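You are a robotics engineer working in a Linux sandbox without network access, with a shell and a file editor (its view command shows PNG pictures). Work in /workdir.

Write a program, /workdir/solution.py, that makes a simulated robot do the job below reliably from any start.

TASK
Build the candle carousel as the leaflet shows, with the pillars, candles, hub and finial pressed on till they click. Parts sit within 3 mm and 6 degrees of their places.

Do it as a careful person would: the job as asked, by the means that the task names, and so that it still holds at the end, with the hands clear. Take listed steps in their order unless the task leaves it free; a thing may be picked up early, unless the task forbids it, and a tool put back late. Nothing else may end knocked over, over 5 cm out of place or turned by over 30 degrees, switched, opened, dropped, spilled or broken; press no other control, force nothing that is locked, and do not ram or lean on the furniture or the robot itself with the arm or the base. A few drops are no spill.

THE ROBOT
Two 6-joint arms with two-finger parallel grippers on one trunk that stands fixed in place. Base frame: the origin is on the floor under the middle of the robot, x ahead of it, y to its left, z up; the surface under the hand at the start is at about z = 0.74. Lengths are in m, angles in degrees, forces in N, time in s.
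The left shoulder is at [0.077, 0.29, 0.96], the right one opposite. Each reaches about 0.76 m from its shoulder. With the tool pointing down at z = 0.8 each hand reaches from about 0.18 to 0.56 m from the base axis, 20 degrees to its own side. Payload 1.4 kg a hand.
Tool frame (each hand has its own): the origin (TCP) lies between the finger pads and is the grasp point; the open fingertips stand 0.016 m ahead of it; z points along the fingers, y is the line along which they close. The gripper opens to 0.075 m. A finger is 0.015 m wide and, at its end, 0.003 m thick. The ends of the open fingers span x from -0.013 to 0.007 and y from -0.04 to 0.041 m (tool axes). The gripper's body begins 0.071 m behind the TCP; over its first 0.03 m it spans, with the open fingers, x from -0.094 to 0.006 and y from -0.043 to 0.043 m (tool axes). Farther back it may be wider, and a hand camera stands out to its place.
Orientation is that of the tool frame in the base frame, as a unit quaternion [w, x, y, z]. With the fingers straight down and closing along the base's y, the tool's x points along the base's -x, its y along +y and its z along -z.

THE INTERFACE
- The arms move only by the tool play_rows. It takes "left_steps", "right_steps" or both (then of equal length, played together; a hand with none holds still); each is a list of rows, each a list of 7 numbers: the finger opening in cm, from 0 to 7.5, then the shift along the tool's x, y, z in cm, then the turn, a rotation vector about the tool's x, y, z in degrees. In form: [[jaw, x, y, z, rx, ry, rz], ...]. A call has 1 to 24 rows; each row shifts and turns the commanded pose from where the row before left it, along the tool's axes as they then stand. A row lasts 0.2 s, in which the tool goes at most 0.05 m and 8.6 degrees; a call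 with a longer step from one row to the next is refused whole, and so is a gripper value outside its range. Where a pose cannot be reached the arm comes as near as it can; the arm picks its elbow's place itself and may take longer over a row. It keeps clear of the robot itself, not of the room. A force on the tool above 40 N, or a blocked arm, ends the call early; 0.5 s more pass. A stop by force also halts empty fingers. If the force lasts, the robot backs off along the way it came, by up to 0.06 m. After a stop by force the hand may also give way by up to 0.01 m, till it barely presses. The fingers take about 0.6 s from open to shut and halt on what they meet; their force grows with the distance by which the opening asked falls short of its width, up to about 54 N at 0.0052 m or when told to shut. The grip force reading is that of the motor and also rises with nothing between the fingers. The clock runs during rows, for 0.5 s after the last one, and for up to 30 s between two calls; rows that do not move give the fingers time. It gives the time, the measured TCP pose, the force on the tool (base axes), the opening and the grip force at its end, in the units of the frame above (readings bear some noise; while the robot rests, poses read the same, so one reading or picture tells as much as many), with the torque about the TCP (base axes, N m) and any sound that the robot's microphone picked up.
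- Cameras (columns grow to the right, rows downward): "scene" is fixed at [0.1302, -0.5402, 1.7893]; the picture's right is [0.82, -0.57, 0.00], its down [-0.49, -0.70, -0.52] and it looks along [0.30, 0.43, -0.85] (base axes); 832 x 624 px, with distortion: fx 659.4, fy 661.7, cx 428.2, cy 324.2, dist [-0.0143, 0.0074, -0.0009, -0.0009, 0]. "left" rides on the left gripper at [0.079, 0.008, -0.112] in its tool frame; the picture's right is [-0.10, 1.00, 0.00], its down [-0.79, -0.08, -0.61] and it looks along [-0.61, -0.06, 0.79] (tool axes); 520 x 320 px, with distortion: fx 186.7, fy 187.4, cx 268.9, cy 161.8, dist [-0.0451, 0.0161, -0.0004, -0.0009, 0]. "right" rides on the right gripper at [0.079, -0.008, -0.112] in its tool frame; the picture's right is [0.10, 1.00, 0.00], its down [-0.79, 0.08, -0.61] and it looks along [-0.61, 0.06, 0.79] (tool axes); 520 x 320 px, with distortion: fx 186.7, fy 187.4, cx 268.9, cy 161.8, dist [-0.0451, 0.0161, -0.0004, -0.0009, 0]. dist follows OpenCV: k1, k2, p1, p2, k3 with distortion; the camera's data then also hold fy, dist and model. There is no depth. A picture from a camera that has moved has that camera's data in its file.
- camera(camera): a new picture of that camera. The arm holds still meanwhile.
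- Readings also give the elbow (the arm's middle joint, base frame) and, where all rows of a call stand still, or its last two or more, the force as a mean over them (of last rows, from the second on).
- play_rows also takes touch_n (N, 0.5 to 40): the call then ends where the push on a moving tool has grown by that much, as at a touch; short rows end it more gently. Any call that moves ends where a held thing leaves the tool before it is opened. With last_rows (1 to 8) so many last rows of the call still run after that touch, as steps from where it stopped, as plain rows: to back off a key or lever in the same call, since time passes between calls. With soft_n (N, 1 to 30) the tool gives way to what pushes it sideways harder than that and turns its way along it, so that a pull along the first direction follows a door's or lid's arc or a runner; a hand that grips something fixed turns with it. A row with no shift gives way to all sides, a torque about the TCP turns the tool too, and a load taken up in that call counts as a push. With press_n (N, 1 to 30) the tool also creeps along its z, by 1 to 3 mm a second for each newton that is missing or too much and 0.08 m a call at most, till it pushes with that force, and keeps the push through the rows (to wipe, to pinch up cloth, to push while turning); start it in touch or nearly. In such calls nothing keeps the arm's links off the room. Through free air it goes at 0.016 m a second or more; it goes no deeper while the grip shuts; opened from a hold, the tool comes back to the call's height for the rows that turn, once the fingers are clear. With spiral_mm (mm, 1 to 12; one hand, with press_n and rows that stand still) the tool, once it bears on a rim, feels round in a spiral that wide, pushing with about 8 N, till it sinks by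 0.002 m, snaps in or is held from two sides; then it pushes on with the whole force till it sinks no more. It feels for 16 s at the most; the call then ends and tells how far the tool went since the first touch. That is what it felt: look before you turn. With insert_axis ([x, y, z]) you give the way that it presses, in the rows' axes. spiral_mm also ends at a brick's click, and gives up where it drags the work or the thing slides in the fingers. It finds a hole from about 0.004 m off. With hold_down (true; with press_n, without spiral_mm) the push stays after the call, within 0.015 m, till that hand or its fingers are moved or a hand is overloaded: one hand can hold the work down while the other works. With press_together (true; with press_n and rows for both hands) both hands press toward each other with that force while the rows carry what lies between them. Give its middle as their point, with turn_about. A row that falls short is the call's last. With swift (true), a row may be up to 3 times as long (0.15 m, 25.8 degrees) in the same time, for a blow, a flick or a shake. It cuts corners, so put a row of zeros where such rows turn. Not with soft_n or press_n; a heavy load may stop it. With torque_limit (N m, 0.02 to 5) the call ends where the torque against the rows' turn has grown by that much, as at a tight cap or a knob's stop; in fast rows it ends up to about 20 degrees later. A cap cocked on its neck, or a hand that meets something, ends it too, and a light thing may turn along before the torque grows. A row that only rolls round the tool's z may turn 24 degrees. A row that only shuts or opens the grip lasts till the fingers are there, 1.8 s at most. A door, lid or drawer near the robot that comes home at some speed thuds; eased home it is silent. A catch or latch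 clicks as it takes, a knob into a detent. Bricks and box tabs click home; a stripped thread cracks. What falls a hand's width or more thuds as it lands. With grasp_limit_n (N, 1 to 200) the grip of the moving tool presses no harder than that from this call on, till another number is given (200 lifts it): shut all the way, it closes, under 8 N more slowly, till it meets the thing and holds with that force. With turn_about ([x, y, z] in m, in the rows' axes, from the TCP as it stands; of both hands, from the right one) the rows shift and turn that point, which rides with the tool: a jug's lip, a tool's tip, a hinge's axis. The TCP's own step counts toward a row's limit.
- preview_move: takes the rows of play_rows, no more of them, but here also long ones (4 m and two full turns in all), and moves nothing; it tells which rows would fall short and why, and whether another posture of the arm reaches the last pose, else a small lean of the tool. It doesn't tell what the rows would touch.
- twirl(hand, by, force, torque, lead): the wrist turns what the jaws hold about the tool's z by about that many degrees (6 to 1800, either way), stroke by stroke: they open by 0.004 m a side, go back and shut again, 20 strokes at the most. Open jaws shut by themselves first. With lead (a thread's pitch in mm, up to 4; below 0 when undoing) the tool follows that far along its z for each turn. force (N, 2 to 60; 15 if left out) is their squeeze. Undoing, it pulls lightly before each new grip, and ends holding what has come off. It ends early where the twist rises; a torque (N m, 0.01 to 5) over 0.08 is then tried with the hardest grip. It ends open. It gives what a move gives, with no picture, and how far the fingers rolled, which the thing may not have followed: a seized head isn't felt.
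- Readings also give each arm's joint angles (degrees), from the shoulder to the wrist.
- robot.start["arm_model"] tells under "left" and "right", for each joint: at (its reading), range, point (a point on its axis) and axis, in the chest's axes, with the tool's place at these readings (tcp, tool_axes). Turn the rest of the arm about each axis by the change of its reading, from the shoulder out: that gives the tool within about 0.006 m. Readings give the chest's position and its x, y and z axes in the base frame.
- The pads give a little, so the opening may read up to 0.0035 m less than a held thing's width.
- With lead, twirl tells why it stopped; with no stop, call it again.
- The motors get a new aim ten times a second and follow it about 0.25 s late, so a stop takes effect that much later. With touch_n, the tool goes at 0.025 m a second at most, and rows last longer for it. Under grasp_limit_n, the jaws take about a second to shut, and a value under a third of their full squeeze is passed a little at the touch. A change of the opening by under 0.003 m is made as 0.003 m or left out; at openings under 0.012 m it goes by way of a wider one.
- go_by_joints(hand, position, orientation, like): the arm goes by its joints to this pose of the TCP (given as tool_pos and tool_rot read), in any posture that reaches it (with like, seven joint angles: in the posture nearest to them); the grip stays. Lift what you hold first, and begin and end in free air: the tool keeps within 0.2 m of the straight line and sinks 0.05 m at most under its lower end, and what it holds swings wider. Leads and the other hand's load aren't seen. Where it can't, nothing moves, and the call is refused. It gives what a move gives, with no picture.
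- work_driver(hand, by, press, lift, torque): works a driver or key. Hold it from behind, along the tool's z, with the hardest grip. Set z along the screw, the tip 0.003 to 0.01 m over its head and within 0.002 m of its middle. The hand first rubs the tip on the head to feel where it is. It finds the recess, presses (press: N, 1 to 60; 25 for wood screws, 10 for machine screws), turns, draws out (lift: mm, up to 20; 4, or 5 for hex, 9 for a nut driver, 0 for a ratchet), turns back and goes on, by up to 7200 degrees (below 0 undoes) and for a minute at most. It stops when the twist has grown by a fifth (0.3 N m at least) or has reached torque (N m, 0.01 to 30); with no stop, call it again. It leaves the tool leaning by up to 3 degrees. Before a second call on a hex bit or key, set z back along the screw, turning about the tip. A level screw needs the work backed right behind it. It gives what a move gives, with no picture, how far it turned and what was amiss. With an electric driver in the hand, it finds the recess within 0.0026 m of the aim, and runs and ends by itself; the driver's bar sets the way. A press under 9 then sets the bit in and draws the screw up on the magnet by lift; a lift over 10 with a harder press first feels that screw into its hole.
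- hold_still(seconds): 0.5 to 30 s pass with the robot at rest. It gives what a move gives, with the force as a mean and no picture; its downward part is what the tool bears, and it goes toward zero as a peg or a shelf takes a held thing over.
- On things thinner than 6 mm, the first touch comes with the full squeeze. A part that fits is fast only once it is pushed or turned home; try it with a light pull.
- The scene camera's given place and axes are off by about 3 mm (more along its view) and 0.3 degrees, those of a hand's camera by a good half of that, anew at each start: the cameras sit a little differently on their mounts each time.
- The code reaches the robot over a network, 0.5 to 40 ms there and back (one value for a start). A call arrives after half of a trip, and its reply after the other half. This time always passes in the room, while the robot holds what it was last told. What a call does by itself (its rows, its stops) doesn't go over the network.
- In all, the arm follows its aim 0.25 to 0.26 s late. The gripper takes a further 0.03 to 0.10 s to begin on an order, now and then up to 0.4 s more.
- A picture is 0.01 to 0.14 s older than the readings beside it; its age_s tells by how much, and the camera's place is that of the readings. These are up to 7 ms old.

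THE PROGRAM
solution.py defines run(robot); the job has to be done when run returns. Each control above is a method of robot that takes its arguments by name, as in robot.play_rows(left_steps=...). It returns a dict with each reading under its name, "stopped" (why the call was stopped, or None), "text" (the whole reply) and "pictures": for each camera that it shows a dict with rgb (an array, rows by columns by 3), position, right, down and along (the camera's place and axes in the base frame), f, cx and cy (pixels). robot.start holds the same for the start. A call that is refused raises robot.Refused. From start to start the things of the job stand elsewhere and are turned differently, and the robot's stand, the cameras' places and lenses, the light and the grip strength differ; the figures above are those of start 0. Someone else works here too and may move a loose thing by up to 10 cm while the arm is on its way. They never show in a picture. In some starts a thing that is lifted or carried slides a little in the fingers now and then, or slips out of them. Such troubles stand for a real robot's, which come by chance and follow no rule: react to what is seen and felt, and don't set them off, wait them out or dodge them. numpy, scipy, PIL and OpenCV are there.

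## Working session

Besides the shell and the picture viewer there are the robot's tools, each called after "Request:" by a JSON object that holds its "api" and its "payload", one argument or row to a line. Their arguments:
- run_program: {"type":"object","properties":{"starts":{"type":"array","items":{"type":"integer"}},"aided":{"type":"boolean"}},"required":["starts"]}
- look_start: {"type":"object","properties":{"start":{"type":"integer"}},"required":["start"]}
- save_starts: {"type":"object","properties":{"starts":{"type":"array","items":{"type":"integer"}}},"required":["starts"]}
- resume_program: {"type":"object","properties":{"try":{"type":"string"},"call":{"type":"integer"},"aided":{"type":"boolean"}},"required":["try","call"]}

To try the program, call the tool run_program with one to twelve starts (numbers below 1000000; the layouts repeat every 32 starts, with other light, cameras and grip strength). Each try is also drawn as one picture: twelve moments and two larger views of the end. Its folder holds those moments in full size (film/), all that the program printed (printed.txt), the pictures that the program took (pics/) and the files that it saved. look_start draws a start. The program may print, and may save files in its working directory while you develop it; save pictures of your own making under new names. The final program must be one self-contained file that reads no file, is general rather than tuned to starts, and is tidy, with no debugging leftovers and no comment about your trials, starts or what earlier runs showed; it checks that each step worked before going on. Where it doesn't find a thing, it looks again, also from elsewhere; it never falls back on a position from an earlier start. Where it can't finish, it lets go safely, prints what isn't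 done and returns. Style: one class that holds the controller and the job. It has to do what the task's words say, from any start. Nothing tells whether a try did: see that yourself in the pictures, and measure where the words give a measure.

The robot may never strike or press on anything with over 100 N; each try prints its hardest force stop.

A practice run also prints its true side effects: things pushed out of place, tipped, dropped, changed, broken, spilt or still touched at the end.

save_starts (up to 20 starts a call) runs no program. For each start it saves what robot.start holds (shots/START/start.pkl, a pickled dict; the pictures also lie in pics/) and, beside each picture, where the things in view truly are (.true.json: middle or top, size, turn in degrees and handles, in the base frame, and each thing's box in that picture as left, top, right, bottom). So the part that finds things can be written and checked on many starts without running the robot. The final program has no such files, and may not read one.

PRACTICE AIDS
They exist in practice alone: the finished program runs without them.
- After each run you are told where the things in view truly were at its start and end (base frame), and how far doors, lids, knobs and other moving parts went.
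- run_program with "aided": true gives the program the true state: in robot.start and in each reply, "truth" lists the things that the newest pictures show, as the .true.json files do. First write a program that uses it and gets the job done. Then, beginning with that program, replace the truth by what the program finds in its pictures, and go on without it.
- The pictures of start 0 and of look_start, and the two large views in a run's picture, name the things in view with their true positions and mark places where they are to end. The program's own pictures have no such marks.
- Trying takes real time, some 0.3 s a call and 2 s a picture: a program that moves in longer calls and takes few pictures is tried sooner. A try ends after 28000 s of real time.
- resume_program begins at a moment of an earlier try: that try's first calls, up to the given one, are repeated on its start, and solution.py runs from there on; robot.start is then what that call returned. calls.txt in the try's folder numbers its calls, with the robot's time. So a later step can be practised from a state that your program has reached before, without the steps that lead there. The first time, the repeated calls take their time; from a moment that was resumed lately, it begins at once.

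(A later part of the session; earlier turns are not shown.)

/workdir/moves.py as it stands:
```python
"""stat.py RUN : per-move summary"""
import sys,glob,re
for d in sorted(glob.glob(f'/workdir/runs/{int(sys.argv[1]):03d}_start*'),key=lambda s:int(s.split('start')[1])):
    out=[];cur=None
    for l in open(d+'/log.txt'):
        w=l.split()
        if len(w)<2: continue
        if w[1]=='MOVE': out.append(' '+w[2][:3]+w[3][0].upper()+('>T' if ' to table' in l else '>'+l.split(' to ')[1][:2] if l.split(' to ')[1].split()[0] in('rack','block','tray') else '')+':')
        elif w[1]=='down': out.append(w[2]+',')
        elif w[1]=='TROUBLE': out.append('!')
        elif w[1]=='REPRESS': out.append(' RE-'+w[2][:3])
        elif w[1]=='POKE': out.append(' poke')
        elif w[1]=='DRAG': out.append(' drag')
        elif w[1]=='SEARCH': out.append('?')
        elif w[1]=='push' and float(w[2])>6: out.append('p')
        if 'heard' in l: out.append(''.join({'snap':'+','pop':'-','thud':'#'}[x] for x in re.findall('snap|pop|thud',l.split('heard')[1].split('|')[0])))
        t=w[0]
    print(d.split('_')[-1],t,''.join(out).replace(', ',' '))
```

Request:
{"api": "run_program", "payload": {
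  "starts": [7,9,11,12,13,14,15,16],
  "aided": true
}}

```text
start 7: the program ran to its end; ended at 1146 s after 803 calls; force stops 0; side effects: none; picture: runs/043_start7/film.png
truly, at the start (base frame, m): carousel base middle [0.492, 0.049, 0.756], turned -88.0 degrees; turntable middle [0.387, -0.48, 0.83], turned -69.0 degrees; fir tree middle [0.26, -0.092, 0.771], turned -124.0 degrees; fir tree middle [0.302, -0.183, 0.771], turned 175.0 degrees; fir tree middle [0.277, -0.342, 0.771], turned 134.0 degrees; three-armed yoke middle [0.609, -0.287, 0.752], turned 87.0 degrees; vane middle [0.353, 0.507, 0.747], turned -77.0 degrees; vane middle [0.295, 0.265, 0.754], turned -58.0 degrees; vane middle [0.297, 0.443, 0.747], turned 102.0 degrees; vane middle [0.56, 0.501, 0.747], turned 81.0 degrees; vane middle [0.54, 0.34, 0.767], turned 0.0 degrees; vane middle [0.631, 0.238, 0.747], turned 26.0 degrees; pillar middle [0.447, -0.128, 0.825], turned -84.0 degrees; candle middle [0.392, -0.133, 0.783], turned -84.0 degrees; pillar middle [0.452, -0.18, 0.825], turned -84.0 degrees; candle middle [0.397, -0.185, 0.783], turned -84.0 degrees
truly, at the end (base frame, m): carousel base middle [0.492, 0.049, 0.756], turned -88.0 degrees; turntable middle [0.492, 0.048, 0.844], turned 68.0 degrees; fir tree middle [0.465, 0.028, 0.802], turned 5.0 degrees; fir tree middle [0.487, 0.082, 0.801], turned -157.0 degrees; fir tree middle [0.523, 0.036, 0.801], turned -142.0 degrees; three-armed yoke middle [0.483, 0.032, 0.901], turned 152.0 degrees; vane middle [0.429, 0.016, 0.962], turned -152.0 degrees; vane middle [0.489, -0.022, 0.962], turned -92.0 degrees; vane middle [0.432, 0.087, 0.962], turned 148.0 degrees; vane middle [0.495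, 0.12, 0.962], turned 88.0 degrees; vane middle [0.554, 0.082, 0.961], turned 28.0 degrees; vane middle [0.551, 0.011, 0.962], turned -32.0 degrees; pillar middle [0.565, 0.052, 0.823], turned -107.0 degrees; candle middle [0.544, -0.034, 0.797], turned -62.0 degrees; pillar middle [0.452, 0.11, 0.823], turned -76.0 degrees; candle middle [0.394, 0.044, 0.797], turned -67.0 degrees
All parts are built in.
real 1266s robot 1146s clicks 8

start 9: the program ran to its end; ended at 1137 s after 905 calls; force stops 0; side effects: none; picture: runs/043_start9/film.png
truly, at the start (base frame, m): carousel base middle [0.514, 0.035, 0.756], turned -95.0 degrees; turntable middle [0.413, -0.467, 0.838], turned -63.0 degrees; fir tree middle [0.568, -0.164, 0.771], turned 24.0 degrees; fir tree middle [0.304, -0.32, 0.751], turned 176.0 degrees; fir tree middle [0.614, -0.175, 0.771], turned -170.0 degrees; three-armed yoke middle [0.629, -0.374, 0.752], turned -6.0 degrees; vane middle [0.451, 0.411, 0.767], turned -3.0 degrees; vane middle [0.448, 0.336, 0.767], turned -3.0 degrees; vane middle [0.351, 0.272, 0.747], turned 107.0 degrees; vane middle [0.648, 0.469, 0.747], turned 14.0 degrees; vane middle [0.484, 0.543, 0.747], turned -63.0 degrees; vane middle [0.656, 0.245, 0.747], turned -159.0 degrees; pillar middle [0.457, -0.153, 0.825], turned -98.0 degrees; candle middle [0.403, -0.146, 0.783], turned -98.0 degrees; pillar middle [0.45, -0.205, 0.825], turned -98.0 degrees; candle middle [0.396, -0.198, 0.783], turned -98.0 degrees
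truly, at the end (base frame, m): carousel base middle [0.513, 0.045, 0.756], turned -96.0 degrees; turntable middle [0.513, 0.045, 0.845], turned 172.0 degrees; fir tree middle [0.518, 0.079, 0.801], turned -164.0 degrees; fir tree middle [0.482, 0.032, 0.801], turned -43.0 degrees; three-armed yoke middle [0.506, 0.062, 0.901], turned 24.0 degrees; vane middle [0.54, 0.111, 0.961], turned 67.0 degrees; vane middle [0.583, 0.055, 0.962], turned 7.0 degrees; vane middle [0.485, -0.019, 0.962], turned -113.0 degrees; vane middle [0.442, 0.037, 0.961], turned -173.0 degrees; vane middle [0.47, 0.102, 0.961], turned 127.0 degrees; vane middle [0.582, 0.3, 0.747], turned -87.0 degrees; pillar middle [0.586, 0.037, 0.823], turned -124.0 degrees; candle middle [0.553, -0.045, 0.797], turned -69.0 degrees; pillar middle [0.484, 0.111, 0.823], turned -110.0 degrees; candle middle [0.571, 0.124, 0.797], turned -115.0 degrees; pillar middle [0.47, -0.014, 0.823], turned -69.0 degrees
Not done: 1 x vane not built in, 1 x finial not built in
real 1320s robot 1137s clicks 7

start 11: the program ran to its end; ended at 1226 s after 814 calls; force stops 3, the hardest at 40 N; side effects: carousel vane1 is still touched; picture: runs/043_start11/film.png
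truly, at the start (base frame, m): carousel base middle [0.452, -0.009, 0.756], turned -92.0 degrees; turntable middle [0.304, -0.522, 0.83], turned -47.0 degrees; fir tree middle [0.518, -0.167, 0.771], turned 15.0 degrees; fir tree middle [0.266, -0.02, 0.771], turned -155.0 degrees; fir tree middle [0.429, -0.208, 0.771], turned -52.0 degrees; three-armed yoke middle [0.51, -0.384, 0.752], turned 82.0 degrees; vane middle [0.286, 0.483, 0.747], turned -152.0 degrees; vane middle [0.201, 0.336, 0.744], turned 54.0 degrees; vane middle [0.36, 0.222, 0.761], turned 171.0 degrees; vane middle [0.623, 0.313, 0.747], turned -146.0 degrees; vane middle [0.472, 0.366, 0.754], turned 100.0 degrees; vane middle [0.569, 0.171, 0.747], turned 6.0 degrees; pillar middle [0.347, -0.184, 0.825], turned -88.0 degrees; candle middle [0.292, -0.186, 0.783], turned -88.0 degrees; pillar middle [0.348, -0.236, 0.825], turned -88.0 degrees; candle middle [0.293, -0.238, 0.783], turned -88.0 degrees
truly, at the end (base frame, m): carousel base middle [0.46, -0.009, 0.756], turned -95.0 degrees; turntable middle [0.459, -0.009, 0.845], turned 97.0 degrees; fir tree middle [0.446, -0.041, 0.802], turned 60.0 degrees; fir tree middle [0.439, 0.018, 0.801], turned -103.0 degrees; fir tree middle [0.493, -0.005, 0.802], turned 22.0 degrees; three-armed yoke middle [0.449, -0.024, 0.901], turned 145.0 degrees; vane middle [0.526, 0.014, 0.962], turned 19.0 degrees; vane middle [0.275, 0.616, 1.167], turned 54.0 degrees; vane middle [0.445, -0.078, 0.962], turned -101.0 degrees; vane middle [0.405, 0.038, 0.961], turned 139.0 degrees; vane middle [0.392, -0.031, 0.961], turned -161.0 degrees; vane middle [0.473, 0.061, 0.961], turned 79.0 degrees; pillar middle [0.533, -0.016, 0.824], turned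 -61.0 degrees; candle middle [0.362, 0.0, 0.797], turned -79.0 degrees; pillar middle [0.418, -0.069, 0.823], turned -105.0 degrees; candle middle [0.517, 0.07, 0.797], turned -69.0 degrees
HALT ('REPRESS', 'pillar', array([539.5, -18. , 747.1]), 9, 4, 2, np.float64(-0.2))
real 1469s robot 1226s clicks 5

start 12: the program ran to its end; ended at 2828 s after 2940 calls; force stops 0; side effects: carousel tree1 on the floor; picture: runs/043_start12/film.png
truly, at the start (base frame, m): carousel base middle [0.501, 0.042, 0.756], turned -98.0 degrees; turntable middle [0.324, -0.5, 0.83], turned 158.0 degrees; fir tree middle [0.456, -0.403, 0.771], turned 175.0 degrees; fir tree middle [0.446, -0.282, 0.771], turned -88.0 degrees; fir tree middle [0.536, -0.138, 0.771], turned -22.0 degrees; three-armed yoke middle [0.693, -0.325, 0.752], turned 139.0 degrees; vane middle [0.273, 0.394, 0.747], turned -81.0 degrees; vane middle [0.54, 0.251, 0.747], turned -86.0 degrees; vane middle [0.406, 0.309, 0.755], turned 93.0 degrees; vane middle [0.413, 0.5, 0.747], turned 166.0 degrees; vane middle [0.645, 0.487, 0.747], turned -142.0 degrees; vane middle [0.634, 0.34, 0.747], turned -58.0 degrees; pillar middle [0.395, -0.157, 0.825], turned -91.0 degrees; candle middle [0.34, -0.156, 0.783], turned -91.0 degrees; pillar middle [0.394, -0.209, 0.825], turned -91.0 degrees; candle middle [0.339, -0.208, 0.783], turned -91.0 degrees
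truly, at the end (base frame, m): carousel base middle [0.524, 0.029, 0.756], turned -86.0 degrees; turntable middle [0.523, 0.032, 0.845], turned -98.0 degrees; fir tree middle [0.544, 0.057, 0.801], turned 118.0 degrees; fir tree middle [0.177, 0.536, 0.012], turned 82.0 degrees; fir tree middle [0.49, 0.035, 0.801], turned -18.0 degrees; three-armed yoke middle [0.693, -0.325, 0.752], turned 139.0 degrees; vane middle [0.273, 0.394, 0.747], turned -81.0 degrees; vane middle [0.54, 0.251, 0.747], turned -86.0 degrees; vane middle [0.406, 0.309, 0.755], turned 93.0 degrees; vane middle [0.413, 0.5, 0.747], turned 166.0 degrees; vane middle [0.645, 0.487, 0.747], turned -142.0 degrees; vane middle [0.597, 0.297, 0.747], turned -16.0 degrees; pillar middle [0.394, -0.156, 0.825], turned -91.0 degrees; candle middle [0.339, -0.155, 0.783], turned -91.0 degrees; pillar middle [0.393, -0.208, 0.825], turned -91.0 degrees; candle middle [0.338, -0.207, 0.783], turned -91.0 degrees
Not done: 1 x tree not built in, 3 x pillar not built in, 3 x candle not built in, 1 x yoke not built in, 1 x hub not built in, 6 x vane not built in, 1 x finial not built in
real 2249s robot 2828s clicks 0

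start 13: the program ran to its end; ended at 1254 s after 1061 calls; force stops 0; side effects: none; picture: runs/043_start13/film.png
truly, at the start (base frame, m): carousel base middle [0.425, 0.042, 0.756], turned -90.0 degrees; turntable middle [0.331, -0.455, 0.83], turned -10.0 degrees; fir tree middle [0.441, -0.329, 0.771], turned -126.0 degrees; fir tree middle [0.444, -0.218, 0.771], turned 25.0 degrees; fir tree middle [0.24, 0.073, 0.771], turned 130.0 degrees; three-armed yoke middle [0.574, -0.23, 0.752], turned 96.0 degrees; vane middle [0.393, 0.505, 0.747], turned 10.0 degrees; vane middle [0.34, 0.34, 0.767], turned 0.0 degrees; vane middle [0.227, 0.329, 0.747], turned 77.0 degrees; vane middle [0.581, 0.507, 0.747], turned 110.0 degrees; vane middle [0.58, 0.318, 0.747], turned 0.0 degrees; vane middle [0.549, 0.224, 0.747], turned -3.0 degrees; pillar middle [0.35, -0.124, 0.825], turned -84.0 degrees; candle middle [0.296, -0.129, 0.783], turned -84.0 degrees; pillar middle [0.356, -0.176, 0.825], turned -84.0 degrees; candle middle [0.301, -0.181, 0.783], turned -84.0 degrees
truly, at the end (base frame, m): carousel base middle [0.426, 0.043, 0.756], turned -90.0 degrees; turntable middle [0.426, 0.042, 0.844], turned 58.0 degrees; fir tree middle [0.427, 0.077, 0.801], turned -58.0 degrees; fir tree middle [0.396, 0.027, 0.801], turned -33.0 degrees; fir tree middle [0.455, 0.025, 0.802], turned 93.0 degrees; three-armed yoke middle [0.416, 0.026, 0.901], turned 150.0 degrees; vane middle [0.491, 0.071, 0.962], turned 23.0 degrees; vane middle [0.434, 0.113, 0.962], turned 83.0 degrees; vane middle [0.361, 0.015, 0.962], turned -157.0 degrees; vane middle [0.369, 0.085, 0.962], turned 143.0 degrees; vane middle [0.482, 0.0, 0.962],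 turned -37.0 degrees; vane middle [0.417, -0.028, 0.962], turned -97.0 degrees; pillar middle [0.499, 0.042, 0.823], turned -96.0 degrees; candle middle [0.475, 0.127, 0.797], turned -70.0 degrees; pillar middle [0.39, 0.106, 0.823], turned -45.0 degrees; candle middle [0.328, 0.043, 0.797], turned -80.0 degrees
All parts are built in.
real 1311s robot 1254s clicks 8

start 14: the program ran to its end; ended at 2708 s after 3261 calls; force stops 0; side effects: carousel pillar2 is still touched; picture: runs/043_start14/film.png
truly, at the start (base frame, m): carousel base middle [0.44, 0.01, 0.756], turned -97.0 degrees; turntable middle [0.263, -0.421, 0.83], turned -94.0 degrees; fir tree middle [0.58, -0.206, 0.771], turned 12.0 degrees; fir tree middle [0.521, -0.218, 0.771], turned -1.0 degrees; fir tree middle [0.448, -0.452, 0.771], turned -40.0 degrees; three-armed yoke middle [0.624, -0.359, 0.752], turned -126.0 degrees; vane middle [0.387, 0.406, 0.751], turned 97.0 degrees; vane middle [0.376, 0.244, 0.762], turned 93.0 degrees; vane middle [0.569, 0.472, 0.747], turned 44.0 degrees; vane middle [0.716, 0.387, 0.747], turned 157.0 degrees; vane middle [0.556, 0.279, 0.767], turned -1.0 degrees; vane middle [0.555, 0.204, 0.767], turned -1.0 degrees; pillar middle [0.457, -0.195, 0.825], turned -107.0 degrees; candle middle [0.404, -0.179, 0.783], turned -107.0 degrees; pillar middle [0.442, -0.245, 0.825], turned -107.0 degrees; candle middle [0.389, -0.229, 0.783], turned -107.0 degrees
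truly, at the end (base frame, m): carousel base middle [0.44, 0.01, 0.756], turned -97.0 degrees; turntable middle [0.44, 0.01, 0.844], turned 64.0 degrees; fir tree middle [0.47, -0.005, 0.801], turned 120.0 degrees; fir tree middle [0.412, -0.009, 0.801], turned -103.0 degrees; fir tree middle [0.437, 0.044, 0.801], turned -127.0 degrees; three-armed yoke middle [0.624, -0.359, 0.752], turned -126.0 degrees; vane middle [0.387, 0.406, 0.751], turned 97.0 degrees; vane middle [0.376, 0.244, 0.762], turned 93.0 degrees; vane middle [0.569, 0.472, 0.747], turned 44.0 degrees; vane middle [0.724, 0.429, 0.747], turned -172.0 degrees; vane middle [0.556, 0.279, 0.767], turned -1.0 degrees; vane middle [0.555, 0.204, 0.767], turned -1.0 degrees; pillar middle [0.468, -0.193, 0.825], turned -110.0 degrees; candle middle [0.416, -0.174, 0.783], turned -110.0 degrees; pillar middle [0.45, -0.242, 0.825], turned -110.0 degrees; candle middle [0.398, -0.223, 0.783], turned -110.0 degrees
Not done: 3 x pillar not built in, 3 x candle not built in, 1 x yoke not built in, 1 x hub not built in, 6 x vane not built in, 1 x finial not built in
real 2471s robot 2708s clicks 0

start 15: the program ran to its end; ended at 1317 s after 885 calls; force stops 1, the hardest at 40 N; side effects: carousel vane1 on the floor; picture: runs/043_start15/film.png
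truly, at the start (base frame, m): carousel base middle [0.461, -0.043, 0.756], turned 91.0 degrees; turntable middle [0.293, -0.572, 0.83], turned -85.0 degrees; fir tree middle [0.484, -0.192, 0.771], turned -116.0 degrees; fir tree middle [0.459, -0.262, 0.771], turned 64.0 degrees; fir tree middle [0.383, -0.348, 0.771], turned 161.0 degrees; three-armed yoke middle [0.509, -0.44, 0.752], turned -83.0 degrees; vane middle [0.374, 0.307, 0.752], turned -111.0 degrees; vane middle [0.347, 0.449, 0.747], turned 154.0 degrees; vane middle [0.264, 0.041, 0.747], turned 136.0 degrees; vane middle [0.613, 0.354, 0.747], turned -110.0 degrees; vane middle [0.49, 0.24, 0.767], turned 0.0 degrees; vane middle [0.628, 0.138, 0.747], turned 17.0 degrees; pillar middle [0.402, -0.206, 0.825], turned -90.0 degrees; candle middle [0.347, -0.206, 0.783], turned -90.0 degrees; pillar middle [0.402, -0.258, 0.825], turned -90.0 degrees; candle middle [0.347, -0.258, 0.783], turned -90.0 degrees
truly, at the end (base frame, m): carousel base middle [0.462, -0.042, 0.756], turned 91.0 degrees; turntable middle [0.461, -0.043, 0.845], turned -53.0 degrees; fir tree middle [0.434, -0.063, 0.801], turned 49.0 degrees; fir tree middle [0.493, -0.056, 0.801], turned 45.0 degrees; fir tree middle [0.457, -0.009, 0.802], turned -167.0 degrees; three-armed yoke middle [0.47, -0.026, 0.901], turned -29.0 degrees; vane middle [0.409, 0.004, 0.962], turned 137.0 degrees; vane middle [0.394, -0.065, 0.961], turned -163.0 degrees; vane middle [0.514, -0.092, 0.961], turned -43.0 degrees; vane middle [0.529, -0.022, 0.962], turned 17.0 degrees; vane middle [0.446, -0.113, 0.961], turned -103.0 degrees; pillar middle [0.499, -0.105, 0.823], turned -60.0 degrees; pillar middle [0.497, 0.022, 0.823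], turned -120.0 degrees; candle middle [0.411, 0.042, 0.797], turned -109.0 degrees; pillar middle [0.389, -0.043, 0.823], turned -75.0 degrees; candle middle [0.56, -0.041, 0.797], turned -80.0 degrees
Not done: 1 x vane not built in, 1 x finial not built in
real 1418s robot 1317s clicks 7

start 16: the program ran to its end; ended at 1366 s after 1076 calls; force stops 1, the hardest at 40 N; side effects: none; picture: runs/043_start16/film.png
truly, at the start (base frame, m): carousel base middle [0.532, 0.021, 0.756], turned -85.0 degrees; turntable middle [0.427, -0.516, 0.83], turned -63.0 degrees; fir tree middle [0.311, -0.163, 0.771], turned -88.0 degrees; fir tree middle [0.354, 0.002, 0.771], turned 57.0 degrees; fir tree middle [0.317, -0.105, 0.771], turned 130.0 degrees; three-armed yoke middle [0.614, -0.341, 0.752], turned 21.0 degrees; vane middle [0.402, 0.351, 0.767], turned 9.0 degrees; vane middle [0.612, 0.457, 0.747], turned 54.0 degrees; vane middle [0.424, 0.203, 0.767], turned 9.0 degrees; vane middle [0.459, 0.504, 0.747], turned -21.0 degrees; vane middle [0.772, 0.301, 0.747], turned 94.0 degrees; vane middle [0.572, 0.225, 0.767], turned 9.0 degrees; pillar middle [0.473, -0.178, 0.825], turned -90.0 degrees; candle middle [0.418, -0.178, 0.783], turned -90.0 degrees; pillar middle [0.473, -0.23, 0.825], turned -90.0 degrees; candle middle [0.418, -0.23, 0.783], turned -90.0 degrees
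truly, at the end (base frame, m): carousel base middle [0.542, 0.021, 0.756], turned -85.0 degrees; turntable middle [0.542, 0.02, 0.844], turned 131.0 degrees; fir tree middle [0.51, 0.032, 0.802], turned -41.0 degrees; fir tree middle [0.567, 0.043, 0.801], turned -103.0 degrees; three-armed yoke middle [0.531, 0.035, 0.901], turned 35.0 degrees; vane middle [0.517, 0.086, 0.962], turned 111.0 degrees; vane middle [0.568, -0.047, 0.961], turned -69.0 degrees; vane middle [0.587, 0.075, 0.962], turned 51.0 degrees; vane middle [0.613, 0.008, 0.961], turned -9.0 degrees; vane middle [0.847, 0.395, 0.747], turned -165.0 degrees; vane middle [0.498, -0.035, 0.962], turned -129.0 degrees; pillar middle [0.614, 0.028, 0.823], turned -116.0 degrees; candle middle [0.583, 0.11, 0.797], turned -95.0 degrees; pillar middle [0.5, 0.081, 0.823], turned -10.0 degrees; candle middle [0.444, 0.012, 0.797], turned -64.0 degrees; pillar middle [0.511, -0.045, 0.823], turned -45.0 degrees
HALT ('TROUBLE', Trouble('the hands cannot get at the vane'))
real 1539s robot 1342s clicks 7
```

```bash
cd /workdir; python3 moves.py 43 | cut -c1-900; cat /tmp/plan_all.txt | cut -c1-330
```

```text
start7 [1140]  finR>T: turR:9 treL:14 treR:12 treL:10 pilL:16,+p pilR:14,+p pilL:15,p+p canR:13,+p canL:8,+p canR:13,+p yokR:9,-13,+ hubL:10,pp+p vanR:9 vanL:! vanL:11 vanL:11,12,11,11,10,10,12 poke vanL:10 poke vanL:14,6 poke poke poke vanL:11 finR:13,p+p
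start9 [1116]  turR:19 treR:14 treR:15,26,28,28,28,!7 treR:14 poke treR:9 pilL:10,+p pilL:14,+p pilR:13,+p canL:11,+p canR:16,+p canR:14,+p yokR:10,11 hubL:8,pp+p vanL:10 vanL:15,10 vanL:12,13 poke vanL:14,7 vanL>T: poke vanL:12,12,18,11,!!!!!!!!!!!
start11 [1226]  turR:12 treR:10 treR:11 treL:12 pilR:9,p+p pilR:13,+p pilR:11,+p canR:12,+p canL:14,+p canL:11,+p yokR:8,10 hubR:12,p+p vanL:9 vanL:13 poke vanL:13 poke vanL:17,13 poke vanL:! vanL:13,15 vanL>T:!?? drag???? vanL>T:! vanL>T:!?? vanL>T:! vanL>T:!????????? vanL>T:! vanL>T: poke poke poke vanL:! vanL:! poke--- RE-pilp+p RE-pil-pp RE-pilp+p RE-pil
start12 [2823]  turR:10 treR:12 treR:9,23,23,26,23,19,!10 treL:! treR:18 treL:28,10,16,14,11,12,14,16,12,16,14,18,14,15,16,13,17,16,!15 treL:12,15,18,18,15,16,16,12,16,16,14,17,12,15,18,14,17,20,!10 treL:16,12,17,14,16,15,18,12,18,18,12,16,15,20,19,16,15,16,!8 treR:15,18,13,17,15,12,13,15,15,22,15,11,19,15,17,17,13,21,!8 treL:13,10,12,18,17,11,17,11,16,17,14,18,12,15,18,15,17,13,!7 treL:13,18,14,17,11,13,16,11,13,18,13,18,10,14,18,12,15,19,!11 treL:13,11,12,16,27,!15,13,13 treL:15,6 treL:11 treL>T:#????????????????????????????????????????????????????????????
start13 [1248]  finR>T: turR:11,13 treR:12 treR:7 treR:6 pilL:12,13,+p pilR:10,p+p pilL:18,pp+p canL:8,10,+p canR:12,18,+p canL:14,p+p yokR:13,12 hubR:! hubL:16,pp+p vanL:8 vanL:15 vanL:13 vanL:11 vanL:10 vanL>T:12,13,10,13,10,14,10,11,10,11,9,11,10,12,10,11,12,12,!11 vanL:-+8 finR:11,7,+p
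start14 [2702]  turR:11 treR:13 treR:13 poke treR:8 pilR:!11,11,11,10,13,10,9,10,9,9,16,8,11,10,13,10,8,11,!11,10,10,11,11,17,10,11,10,12,12,9,8,10,12,11,10,12,!14,10,10,9,9,12,10,10,12,13,13,11,13,11,12,10,9,11,!11,15,11,9,15,12,13,10,13,9,10,9,10,9,13,10,8,12,!10,11,9,12,8,11,11,11,11,9,11,10,8,11,12,9,9,13,!13,10,10,9,12,10,11,9,11,11,17,11,9,11,10,8,9,12,!11,13,11,9,11,12,9,9,10,11,17,10,14,11,16,12,8,11,!9,12,9,11,11,10,12,10,11,11,15,12,10,11,10,10,10,11,!9,11,10,11,9,8,9,12,8,10,10,9,11,9,8,18,10,10,!9,9,10,9,9,10,9,8,9,11,16,9,10,10,9,13,8,10,!11,10,10,13,13,15,11,10,14,11,14,9,15,9,14,11,10,12,11,9,9,22,14,11,8,9,8,12,18,10,9,10,12,12,11,13,
start15 [1312]  vanR>T: turR:14 treR:12 treR:8,20,!15 treR:11 treL:12 pilR:15,12,12,p+p pilR:12,+p pilR:9,+p canR:13,+p canR:13,+p canR:12,+p yokR:7,12 hubR:9,p+p vanL:! vanR:10 vanL:#10 vanL:9,## vanL:8,---+++ vanL:! poke vanL:12 drag! vanL>T: poke vanL:7 drag! drag! drag???????????????????? vanL>T:!????????????????????
start16 [1342]  turR:15 treL:14,10,11 treR:15 poke treL:14,19,25,25,23,27,25,16,21,16,23,!8 treL:11 pilL:14,+p pilR:9,+p pilL:12,12,11,8,p+p canR:12,+p canL:14,+p canR:12,+p yokR:! yokR:10,13 hubL:8,pp+p vanL:! vanL:13 vanL:7 poke vanL:15,17 vanL>T: vanR:11 vanL>T: vanR:! poke vanR:15,!!!!!!!!!
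0 67s tur:L1 tre:R2,L1,t60,L2 pil:L1,L1,L1 can:L1,R1,L1 yok:R5 hub:L1 van:L2,L3,L3~,t45,L4~,L13>tab,t60,L4~,DRAGl3/12,L10>tab,L2~ fin:L10>tab,L3
1 81s tur:R1 tre:L1,L1,R11>tab,R3 pil:L1,L1,L1 can:R1,L1,L1 yok:R5 hub:L1 van:L2,L2,L2,L3~,L3~,t-15,L6 fin:L4
2 82s CLEAR-finial8 tur:R1 tre:L1,R2,L2 pil:L1,R1,L1 can:L1,R1,R1 yok:R5 hub:L1 van:L3~,L3~,L3~,t15,L6,t-120,L7,L10>tab,L2~ fin:L3
3 117s CLEAR-vane6d tur:R1 tre:R1,R1,t60,L2 pil:R3,R1,R1 can:R1,L2,R1 yok:R5 hub:R2 van:L4~,t30,L5,R13>tab,t60,L4~,L10>tab,t60,L4~,L10>tab,t60,L4~,L16>tray,t120,R7 fin:L5
4 116s CLEAR-vane5d CLEAR-vane3d tur:R1 tre:R1,L1,L3 pil:R2,R1,R1 can:L1,R1,R1 yok:R5 hub:L1 van:L3,t15,L4,t60,L4,t30,L8~,L10>tab,L3~,L14>tab,t15,L7~ fin:R4
5 66s CLEAR-vane7 tur:R1 tre:R1,L1,t-45,R2 pil:R1,R1,R1 can:R1,L1,R1 yok:R4 hub:L1 van:L2,L1,L3~,L4~,L11>tab,t60,L4~,DRAGl1/12,L9>tab,L2~ fin:R3
6 47s CLEAR-finial8 tur:R1 tre:R1,L1,L1 pil:L1,R1,L1 can:R1,L1,R1 yok:R4 hub:L1 van:L2,L2,L2~,t-60,L3,t-60,L4,t-75,L6~ fin:R3
7 59s CLEAR-finial8 tur:R1 tre:L1,L1,t60,L2 pil:R2,R1,L1 can:R1,L1,L1 yok:R5 hub:L1 van:L2,R2,L3,L3~,t-60,L4,t-120,L6~ fin:R4
8 59s CLEAR-finial0d tur:R1 tre:L1,R1,L1 pil:L1,R1,L1 can:R1,L1,R1 yok:R5 hub:L1 van:L2,L1,L3~,t-60,L3,t45,L5,L4 fin:FAIL-pick [at [419.2 -47.1 747.5] tilt 85 yaw 71 axis 178 free 33 own 33 trunk 33 rack 0 vane* 18 vane* 21]
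9 48s tur:R1 tre:R1,t60,R2,t60,R4 pil:L2,L1,R1 can:L1,R1,R1 yok:R5 hub:L1 van:L3,L3,L3~,L4~,t-45,L5~,L10>tab,L3~ fin:L10>tab,L3
10 70s tur:R1 tre:L1,L1,FAIL-pick [at [205.2 -81.9 756.5] tilt 100 yaw 54 axis -126 free 62 own 62 trunk 12 rack 4 candle 0] pil:L1,L1,L1 can:L1,L1,L1 yok:R5 hub:L1 van:L2,L3~,L4~,L4~,t-30,L4~,t60,L8~ fin:R10>tab,L2
11 47s tur:R1 tre:R1,R1,L1 pil:R1,R1,R1 can:R1,L1,L1 yok:R4 hub:R1 van:L1,L2,L3,t-60,L4~,t-60,L4,L11>tab,L4~ fin:L10>tab,L3
12 38s tur:R1 tre:R1,L1,R2 pil:R2,L1,R1 can:L1,R1,R1 yok:R5 hub:L1 van:L2,L3~,L4,t60,L4~,L10>tab,L3~,L13>tab,t-105,L6~ fin:R4
13 35s CLEAR-finial8 tur:R1 tre:R1,L1,R1 pil:R1,R1,L1 can:L1,R1,L1 yok:R4 hub:L1 van:L2,L3~,L4,L10>tab,L3~ fin:R3
14 59s tur:R1 tre:R1,R1,R1 pil:R1,R1,R1 can:L1,R1,R1 yok:R4 hub:R1 van:L2,L2,t45,L4,L5~,t-30,L8~,DRAGl2/12,L10>tab,t-60,L4~ fin:L4
15 75s CLEAR-vane6 tur:R1 tre:R1,R1,R2 pil:R1,R1,R1 can:R1,R1,R1 yok:R4 hub:R1 van:L2,R3~,L3,t-60,L5,R13>tab,R3~,L12>tab,t-60,L4~ fin:R11>tab,R5
16 66s tur:R1 tre:L1,L1,t-60,R2 pil:L2,R1,L1 can:R1,L1,R1 yok:R5 hub:L1 van:L2,L4,t-60,L5,L13>tray,L5,L15>tray,t45,L6,DRAGl6/12,t60,L5 fin:L6
17 46s CLEAR-vane10 tur:R1 tre:L1,R1,L1 pil:L1,L1,R1 can:L1,R1,R1 yok:R5 hub:L1 van:L2,L2~,L3~,L3~,t-60,L4~,L3~ fin:R4
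18 56s tur:R1 tre:R1,L1,R1 pil:L1,R1,L1 can:R1,L1,R1 yok:R4 hub:L1 van:L1,R3~,L3~,L3~,L11>tab,t-60,L4~,L11>tab,t-60,L4~ fin:R7
19 51s tur:R1 tre:L1,R1,t-60,R2 pil:R2,L1,R1 can:R1,L2,R1 yok:R5 hub:R2 van:L2,L3~,R4,t60,L5,L10>tab,L3~,L17>tab,R10>tab,t-45,R4~ fin:R5
20 47s tur:L1 tre:L1,L1,t60,L3 pil:L1,L1,L1 can:L1,L1,L1 yok:R13>tab,L4 hub:L1 van:L2,L2~,L3,L3,t-60,L5,L4~ fin:L10>tab,L3
21 35s CLEAR-vane9 CLEAR-finial9 tur:R1 tre:R2,R2,FAIL-pick [at [ 162.1 -284.1  746.6] tilt 65 yaw 29 axis -9 free 164 own 164 trunk 41 rack 3 pillar 3 candle 1 candle 32] pil:R1,R1,L1 can:R1,L1,R1 yok:R4 hub:R2 van:R2~,L2,L2,L4~,t15,L5,t15,L5 fin:L3
22 31s tur:R1 tre:L1,R1,t-60,R2 pil:R1,L1,R1 can:L1,R1,R1 yok:R5 hub:L1 van:L1,L3~,L4,R4~,t15,L6,DRAGl0/12,t45,L2 fin:R4
23 33s CLEAR-vane3d CLEAR-finial8 tur:L1 tre:L1,R2,R2 pil:R1,L1 can:L1,L1,R1 yok:R4 hub:L1 van:L3~,R3~,L3~,t-15,L5,t60,L6,L10>tab~,L2 fin:L3
24 59s tur:R1 tre:R1,R2,L1 pil:L2,R1,R1 can:R1,L1,R1 yok:DRAGr6/12,R5 hub:L2 van:L3~,t-30,L4,L10>tab,R3~,L10>tab,L3~,L15>tray,t-60,R5,L17>tab,L11>tab,t120,L5~ fin:L11>tab,L4
25 32s CLEAR-vane4d tur:R1 tre:R1,L1,t60,L3 pil:L1,L1,L1 can:L1,R1,L1 yok:R6 hub:L1 van:L2,L2,t60,L4,t60,L4~,L11>tab,t60,L4~,L11>tab,t-60,L4~ fin:L5
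26 28s tur:L1 tre:R1,L1,t60,L5 pil:L2,L1,L1 can:L1,R3,L1 yok:R13>tab,L5 hub:L1 van:L2,L2,L3,L3~,t60,L5~,t75,L8~ fin:L5
27 36s tur:R1 tre:L1,R1,L1 pil:L1,R1,R1 can:R1,L1,R1 yok:R4 hub:R1 van:L2,L3,t15,L7~,L10>tab,L3~,L12>tab,t60,L5~,L11>tab,L3~ fin:L12>tab,L3
28 26s tur:R1 tre:R1,L1,R1 pil:L1,R1,L1 can:R1,L1,R1 yok:R4 hub:R1 van:L2,L3,L3~,L3~,t60,L6,L10>tray,L2 fin:R12>tab,L3
29 20s tur:R1 tre:R1,R1,L1 pil:R1,R1,L1 can:L1,R1,R1 yok:R4 hub:L1 van:L2,L2~,L1,R3~,t60,L5~,L11>tab,t-60,L4~ fin:R4
30 41s tur:R1 tre:L1,t-60,R2,t60,L2 pil:R3,R1,R1 can:R1,L2,R1 yok:R5 hub:R2 van:L5,t-30,L5,t-60,L5,L10>tab,L3~,L17>tray,t105,R7,L16>tab,L8>tab,L3~ fin:R5
31 19s tur:R2 tre:L1,L1,t-105,R4 pil:L1,L1,L1 can:L1,L1,L1 yok:R6 hub:L1 van:L2,L2,L3~,t45,L4~,t60,L4,t120,L6~ fin:R6
```

```bash
cd /workdir; cat lg.sh; grep -n "MOVE pillar" runs/043_start14/log.txt | head -2; awk '/MOVE pillar/{f=1} f' runs/043_start14/log.txt | head -48 | cut -c1-230
```

```text
#!/bin/bash
# lg.sh RUN[.START] pattern [from] [count] [width]
r=${1%%.*}; s='*'; [[ $1 == *.* ]] && s=${1##*.}
f=$(ls -d /workdir/runs/$(printf %03d $r)_start$s | head -1)/log.txt
grep -n -E "$2" $f | sed 's/  */ /g; s/\[ /[/g' | tail -n +${3:-1} | head -${4:-60} | cut -c1-${5:-170}
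155:[246]    MOVE pillar right cost 0.8 from [ 422.  -293.9  749.3] to base [507.5   2.4 747.4] grip [ 0.  0. 85.] [ 0.5  0.  -0.9] 
[246]    MOVE pillar right cost 0.8 from [ 422.  -293.9  749.3] to base [507.5   2.4 747.4] grip [ 0.  0. 85.] [ 0.5  0.  -0.9] 
[257] LOOK 47 right moved [-0.2  0.2 -0.4  0.1 -0.1 -0. ] 0.83s vane 0.41/32
[257]    DOUBT vane 0.41/32 0.40 0.64 [499.5 282.9 764.8]
[257]    confirm pillar 0.65/191 True [0.  0.  0.1] [0. 0. 0.]
[260] LOOK 48 right moved [-0.1  0.1  0.2 -0.  -0.  -0.1] 2.33s vane 0.41/29
[260]    near 0.63/189
[263]    shut 15.6 15.8 [ 0.3 -0.2 -0.7]
[268] LOOK 49 right moved [ 0.1  0.7 -0.2 -0.1 -0.2  0.1] 2.19s pill 0.65/122 tree 0.41/17
[268]    DRAWN rack 0.85/651 [ 4.   0.  19.4] [-0.3 -0.6  0. ]
[270] HELD UP None right hand out of reach, approached as far as the arm can: row 12 (row 12: joint 4 at its end (1 is at the shoulder); short by 0.009 m and 1.0 degrees) [ 491.8  -61.8 1018.5] [-2.5, -0.4, -0.9]
[270]    TROUBLE the right arm was held up

[270] CHECKPOINT c171 call 171 real 330 robot 124
[270]    STEP pillar
[274]  play r 5 {'pressing': True} at [ 495.9  -61.4 1028.1] w 15.6 right hand out of reach, approached as far as the arm can: row 1 (row 1: joint 4 at its end (1 is at the shoulder); short by 0.004 m and 0.0 degrees)
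[274] LOOK 50 right moved [ 4.3  2.9  3.8  0.5 -0.5  0. ] 1.61s pill 0.66/142
[274]    load 0.66/142
[279] LOOK 51 right moved [-0.5  0.  -0.6 -0.   0.3  0.3] 1.75s pill 0.61/121
[279]    load 0.61/121
[279] LOOK 52 scene moved [-0.  0. -0.  0. -0. -0.] 1.82s fini 0.55/18
[279]    DOUBT finial 0.55/18 0.14 1.00 [254.6   3.7 748.4]
[282] LOOK 53 right moved [ 0.5 -0.7  0.1 -0.1 -0.  -0.1] 2.12s pill 0.62/123
[282]    load 0.62/123
[290]    down 11 1.2,0.4,1.7/0.0 1.1,0.7,1.0/0.0 1.0,0.6,1.1/0.0 -0.5,0.3,-0.7/1.4 -0.2,0.4,-0.5/0.7 -0.2,-0.4,-0.4/2.1 0.0,-1.3,-0.5/3.4
[292] LOOK 54 scene moved [-0.  0. -0.  0. -0. -0.] 3.11s 
[292] LOOK 55 scene moved [-0.  0. -0.  0. -0. -0.] 2.63s 
[292] LOOK 56 right moved [-0.4  0.6 -0.4  0.1  0.1  0.2] 2.04s pill 0.60/130
[292]    load 0.60/130
[302]    down 11 -0.2,-0.6,1.7/0.0 0.4,-0.0,1.1/0.0 0.4,-0.0,0.9/0.0 0.3,-0.1,0.8/1.4 -1.1,0.6,-0.8/2.7 -0.7,0.6,-0.5/1.4 -1.1,0.8,-0.7/2.7
[304] LOOK 57 right moved [ 0.1 -0.1 -0.1 -0.1  0.1 -0.1] 1.77s pill 0.60/125
[304]    load 0.60/125
[312]    down 11 -0.6,0.6,2.1/0.0 0.3,0.3,0.6/0.0 0.2,0.5,0.3/0.0 -0.2,1.1,0.3/1.3 -0.7,0.3,-0.3/2.7 -0.9,-0.3,-0.5/4.0
[315] LOOK 58 right moved [ 0.2 -0.3 -0.1 -0.1  0.  -0.1] 1.60s pill 0.60/125
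[315]    load 0.60/125
[322]    down 10 -1.1,0.7,2.0/0.0 -0.9,-0.2,2.0/0.0 -0.9,-0.6,1.9/1.3 -1.4,-0.5,1.8/2.7 -1.5,-0.6,1.8/4.0
[324] LOOK 59 right moved [-0.4  0.7 -0.   0.   0.1  0.2] 2.39s pill 0.60/119
[324]    load 0.60/119
[333]    down 13 0.3,-0.5,1.8/0.0 1.6,-0.3,0.6/0.0 1.5,-0.1,0.5/0.0 1.0,-0.1,0.5/1.4 0.7,-0.1,0.3/2.7
[336] LOOK 60 right moved [ 0.3 -0.5 -0.   0.1 -0.  -0.2] 2.37s pill 0.59/128
[336]    load 0.59/128
[343]    down 10 -0.8,-0.3,2.6/0.0 -0.4,-0.3,2.1/0.0 -0.6,-0.5,1.9/1.4 -0.7,-0.7,1.8/2.7
[346] LOOK 61 scene moved [-0.  0. -0.  0. -0. -0.] 2.16s 
[346] LOOK 62 scene moved [-0.  0. -0.  0. -0. -0.] 1.04s 
[346] LOOK 63 right moved [-0.1 -0.4 -0.   0.   0.1  0. ] 1.34s pill 0.59/128
[346]    load 0.59/128
[355]    down 9 -0.4,0.7,1.9/0.0 -0.1,0.6,1.9/0.0 -0.1,0.3,1.6/1.3 -1.0,1.2,1.5/2.7 -0.6,-0.2,1.5/4.0
[358] LOOK 64 right moved [-0.3  0.7  0.1  0.1  0.   0.3] 2.13s pill 0.60/128
[358]    load 0.60/128
```

```bash
cd /workdir; cat show.py | head -40; python3 show.py 43.14 3 1.3 48 53 56 58 60 64; sed -n 1,138p src/e_body.py
```

```text
"""show.py run cols scale n[:kind[:width]] ... -> v/m.png (suffix r on n = raw)"""
from dev import *
import glob
_r=(sys.argv[1]+'.*').split('.'); run=glob.glob(f'/workdir/runs/{int(_r[0]):03d}_start{_r[1]}')[0]; cols=int(sys.argv[2]); sc=float(sys.argv[3]); ims=[]
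for a in sys.argv[4:]:
    a=a.split(':'); raw=a[0].endswith('r'); v,th,d=load_look(f'{run}/looks/{int(a[0].rstrip("r")):03d}.pkl'); crop=None
    if len(a)>1:
        if a[1]=='tcp': p=min((H[:3,3] for H in d['hands']),key=lambda p:np.linalg.norm(project(v,p)-v.K[:2,2])+1000*np.linalg.norm(p-v.T[:3,3]))
        elif a[1] in 'LR': p=d['hands']['LR'.index(a[1])][:3,3]
        else:
            k=a[1].rstrip('0123456789'); t=[t for t in th if t.kind==k][int(a[1][len(k):] or 0)]; p=apply(t.T,t.shape.centre)
        crop=(*project(v,p),int(a[2]) if len(a)>2 else 120)
    im=draw(v,th,sc,crop,only=[] if raw else None); cv2.putText(im,a[0],(3,14),0,.5,(255,255,255)); ims.append(im)
tile(ims,cols)
from d2_detect import *
# ---------------------------------------------------------------- the robot's body and its clearance

# Sections of a finger in mm: z, the range of x, and how far its faces lie outside the jaw's gap.
FINGER = np.array([(16, -6.3, 3.8, 0, 3.3), (-5, -22.4, 3, 0, 7.3), (-53.5, -76, 7.8, 4.9, 21), (-72, -90, 8, 5, 23)])
TRUNK = make_shape([cone for y in (-300, 300) for cone in lathe([(866, 55), (990, 55)], DARK, (60, y))],
                   [box(-100, 166, -430, 430, 700, 866, DARK)], 100)
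FAR = 0.04      # a clearance that counts as free


def finger_shape(sign):
    rings = [[(x0, sign * inner, z), (x1, sign * inner, z), (x1, sign * outer, z), (x0, sign * outer, z)]
             for z, x0, x1, inner, outer in FINGER]
    return make_shape([], [(np.array(b + a), DARK) for a, b in zip(rings, rings[1:])], 2)


def finger_balls():
    """Balls (x, y, z, radius) that fill the finger on the +y side of a shut gripper."""
    balls = []
    for z in (14.3, 10, 5, -1, -8, -17, -28, -42, -60):
        x0, x1, inner, outer = (np.interp(-z, -FINGER[:, 0], column) for column in FINGER.T[1:])
        radius = (outer - inner) / 2
        count = round((x1 - x0) / (2 * radius + 3)) + 1
        balls += [(x, inner + radius, z, radius) for x in np.linspace(x0 + radius, x1 - radius, count)]
    return np.array(balls) * MM


FINGER_SHAPES = [finger_shape(1), finger_shape(-1)]
PALM_SHAPE = make_shape([], [box(-94, 6, -43, 43, -100, -64, DARK)], 4)
FINGER_BALLS = finger_balls()
HAND_BALLS = np.array([(x, y, -83, 20) for x in (-82, -57, -32, -8) for y in (-32, 0, 32)]
                      + [(-44, 0, z, 36) for z in (-115, -145, -175)]
                      + [(x, 0, -122, 14) for x in (0, 20, 40, 60)] + [(85, 0, -120, 27)]) * MM


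def hand_balls(opening):
    finger = FINGER_BALLS + [0, opening / 2, 0, 0]
    return np.vstack([finger, finger * [1, -1, 1, 1], HAND_BALLS])


def load_balls(load):
    """Balls on the edges of a held thing, in tool axes."""
    points = outline_points(load.shape, X)[0]
    points = points[np.unique((points / (7 * MM)).round(), axis=0, return_index=True)[1]]
    return np.c_[apply(load.local, points), np.full(len(points), 2 * MM)]


def body_balls(arm, q, balls):
    """Centres (posture by ball) and radii of the balls that ride on the tool and of those on the links."""
    points, axes, T = linkage(arm, q)
    shoulder, elbow, knuckle, centre = (points[:, k] for k in (1, 2, 3, 4))
    links = [(elbow + share * (shoulder - elbow), 55) for share in (0, 0.3)]
    links += [(knuckle + share * (elbow - knuckle), 50) for share in (0, 0.25, 0.5, 0.75)]
    motor = -0.055 * SIDE[arm.name] * axes[:, 4]
    links += [(centre + motor, 42), ((centre + knuckle) / 2 + motor, 42)]
    riding = balls[:, :3] @ T[:, :3, :3].transpose(0, 2, 1) + T[:, None, :3, 3]
    return (np.concatenate([riding, np.stack([p for p, _ in links], 1)], 1),
            np.r_[balls[:, 3], [r * MM for _, r in links]])


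def distance(shape, points):
    """How far points in its own frame lie outside a shape (an underestimate near sharp corners)."""
    best = np.full(len(points), np.inf)
    radial = {}
    for x, y, z0, z1, r0, r1, material in shape.cones:
        if material != HOLE:
            if (x, y) not in radial:
                radial[x, y] = np.hypot(points[:, 0] - x, points[:, 1] - y)
            level = np.clip(points[:, 2], z0, z1)
            out, over = radial[x, y] - r0 - (r1 - r0) * (level - z0) / (z1 - z0), np.abs(points[:, 2] - level)
            best = np.minimum(best, np.where(over > 0, np.hypot(np.maximum(out, 0), over), np.maximum(out, level - z1)))
    for planes in shape.planes[shape.hull_material != HOLE]:
        best = np.minimum(best, (points @ planes[:, :3].T + planes[:, 3]).max(1))
    return best


def clearance(centres, radii, solids):
    """For each posture, the least gap (up to FAR) between its balls and the table or the (shape, pose) pairs."""
    gaps = np.minimum(centres[..., 2] - TABLE_Z - radii, FAR)
    flat, radii = centres.reshape(-1, 3), np.broadcast_to(radii, gaps.shape).ravel()
    gaps, xs = gaps.ravel(), np.ascontiguousarray(flat.T)
    for shape, T in solids:
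        outline = apply(T, shape.edge_points)
        low, high = outline.min(0) - FAR, outline.max(0) + FAR
        near = np.flatnonzero((xs[2] - radii < high[2]) & (np.abs(2 * xs[1] - low[1] - high[1])
                                                          < high[1] - low[1] + 2 * radii))
        near = near[np.abs(2 * xs[0, near] - low[0] - high[0]) < high[0] - low[0] + 2 * radii[near]]
        if len(near):
            gaps[near] = np.minimum(gaps[near], distance(shape, apply(inv(T), flat[near])) - radii[near])
    return gaps.reshape(centres.shape[:2]).min(1)


PARKED = np.array([-55, -5, 75, 65, 90, 0]) * DEG
BULK = np.array([(0, 0, -10, 50), (-45, 0, -65, 75), (-44, 0, -150, 45), (85, 0, -120, 35)]) * MM


def stride_for(room):
    return np.clip(0.008 + 0.9 * room, 0.01, 0.042)


def posture_path(arm, corners):
    """Postures along straight lines in joint space, and a length in which the tool's turn counts too."""
    q = np.vstack([corners[0]] + [np.linspace(a, b, math.ceil(np.abs((b - a) * LEVERS).sum() / 0.025) + 2)[1:]
                                  for a, b in zip(corners, corners[1:])])
    T = linkage(arm, q)[2]
    turns = np.linalg.norm(np.diff(T[:, :3, :3], axis=0), axis=(1, 2)) / math.sqrt(2)
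    steps = np.maximum(np.linalg.norm(np.diff(T[:, :3, 3], axis=0), axis=1), 0.3 * turns)
    return q, np.r_[0, np.cumsum(np.maximum(steps, 0.2 * np.abs(np.diff(q, axis=0)).max(1)) + 1e-6)]


LEVERS = np.array([0.5, 0.4, 0.35, 0.2, 0.15, 0.1])


def via_postures(arm, start, goal, rng):
    """Batches of ever more roundabout choices of postures to pass between two poses."""
    def within_reach(*tools):
        q, slack = joints_for(arm, np.array(tools))
        return [list(q)] if slack.min() > 3 * DEG else []

    def lifted(T, height, back):
        return raised(T, height) @ pose(-back * Z)

    plans = [[]]
    for top in (0, 0.87, 0.95, 1.02):
        for back in (0, 0.06):
            plans += within_reach(*(lifted(T, max(0.03, top - T[2, 3] - back), back) for T in (start, goal)))
    yield plans
    ends = joints_for(arm, np.array([start, goal]))[0]
    for _ in range(8):
        plans = []
        for _ in range(40):
            aside = [pose(polar(*rng.uniform(0, (0.14 * rng.integers(2), 6.3, 0.02)))) @ T for T in (start, goal)]
            out, back = (sum(within_reach(T) + within_reach(lifted(T, *rng.uniform(0, (0.2, 0.1)))), []) for T in aside)
            middle = ends[0] + rng.random(6) * (ends[1] - ends[0]) + rng.normal(0, 12 * DEG, 6)
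            middle[1:3] += rng.random() * (PARKED[1:3] - middle[1:3])
            middle = np.clip(middle, JOINT_RANGE[:, 0] + 8 * DEG, JOINT_RANGE[:, 1] - 8 * DEG)
            plans.append(out + [middle] * rng.integers(2) + back[::-1])
        yield plans
```

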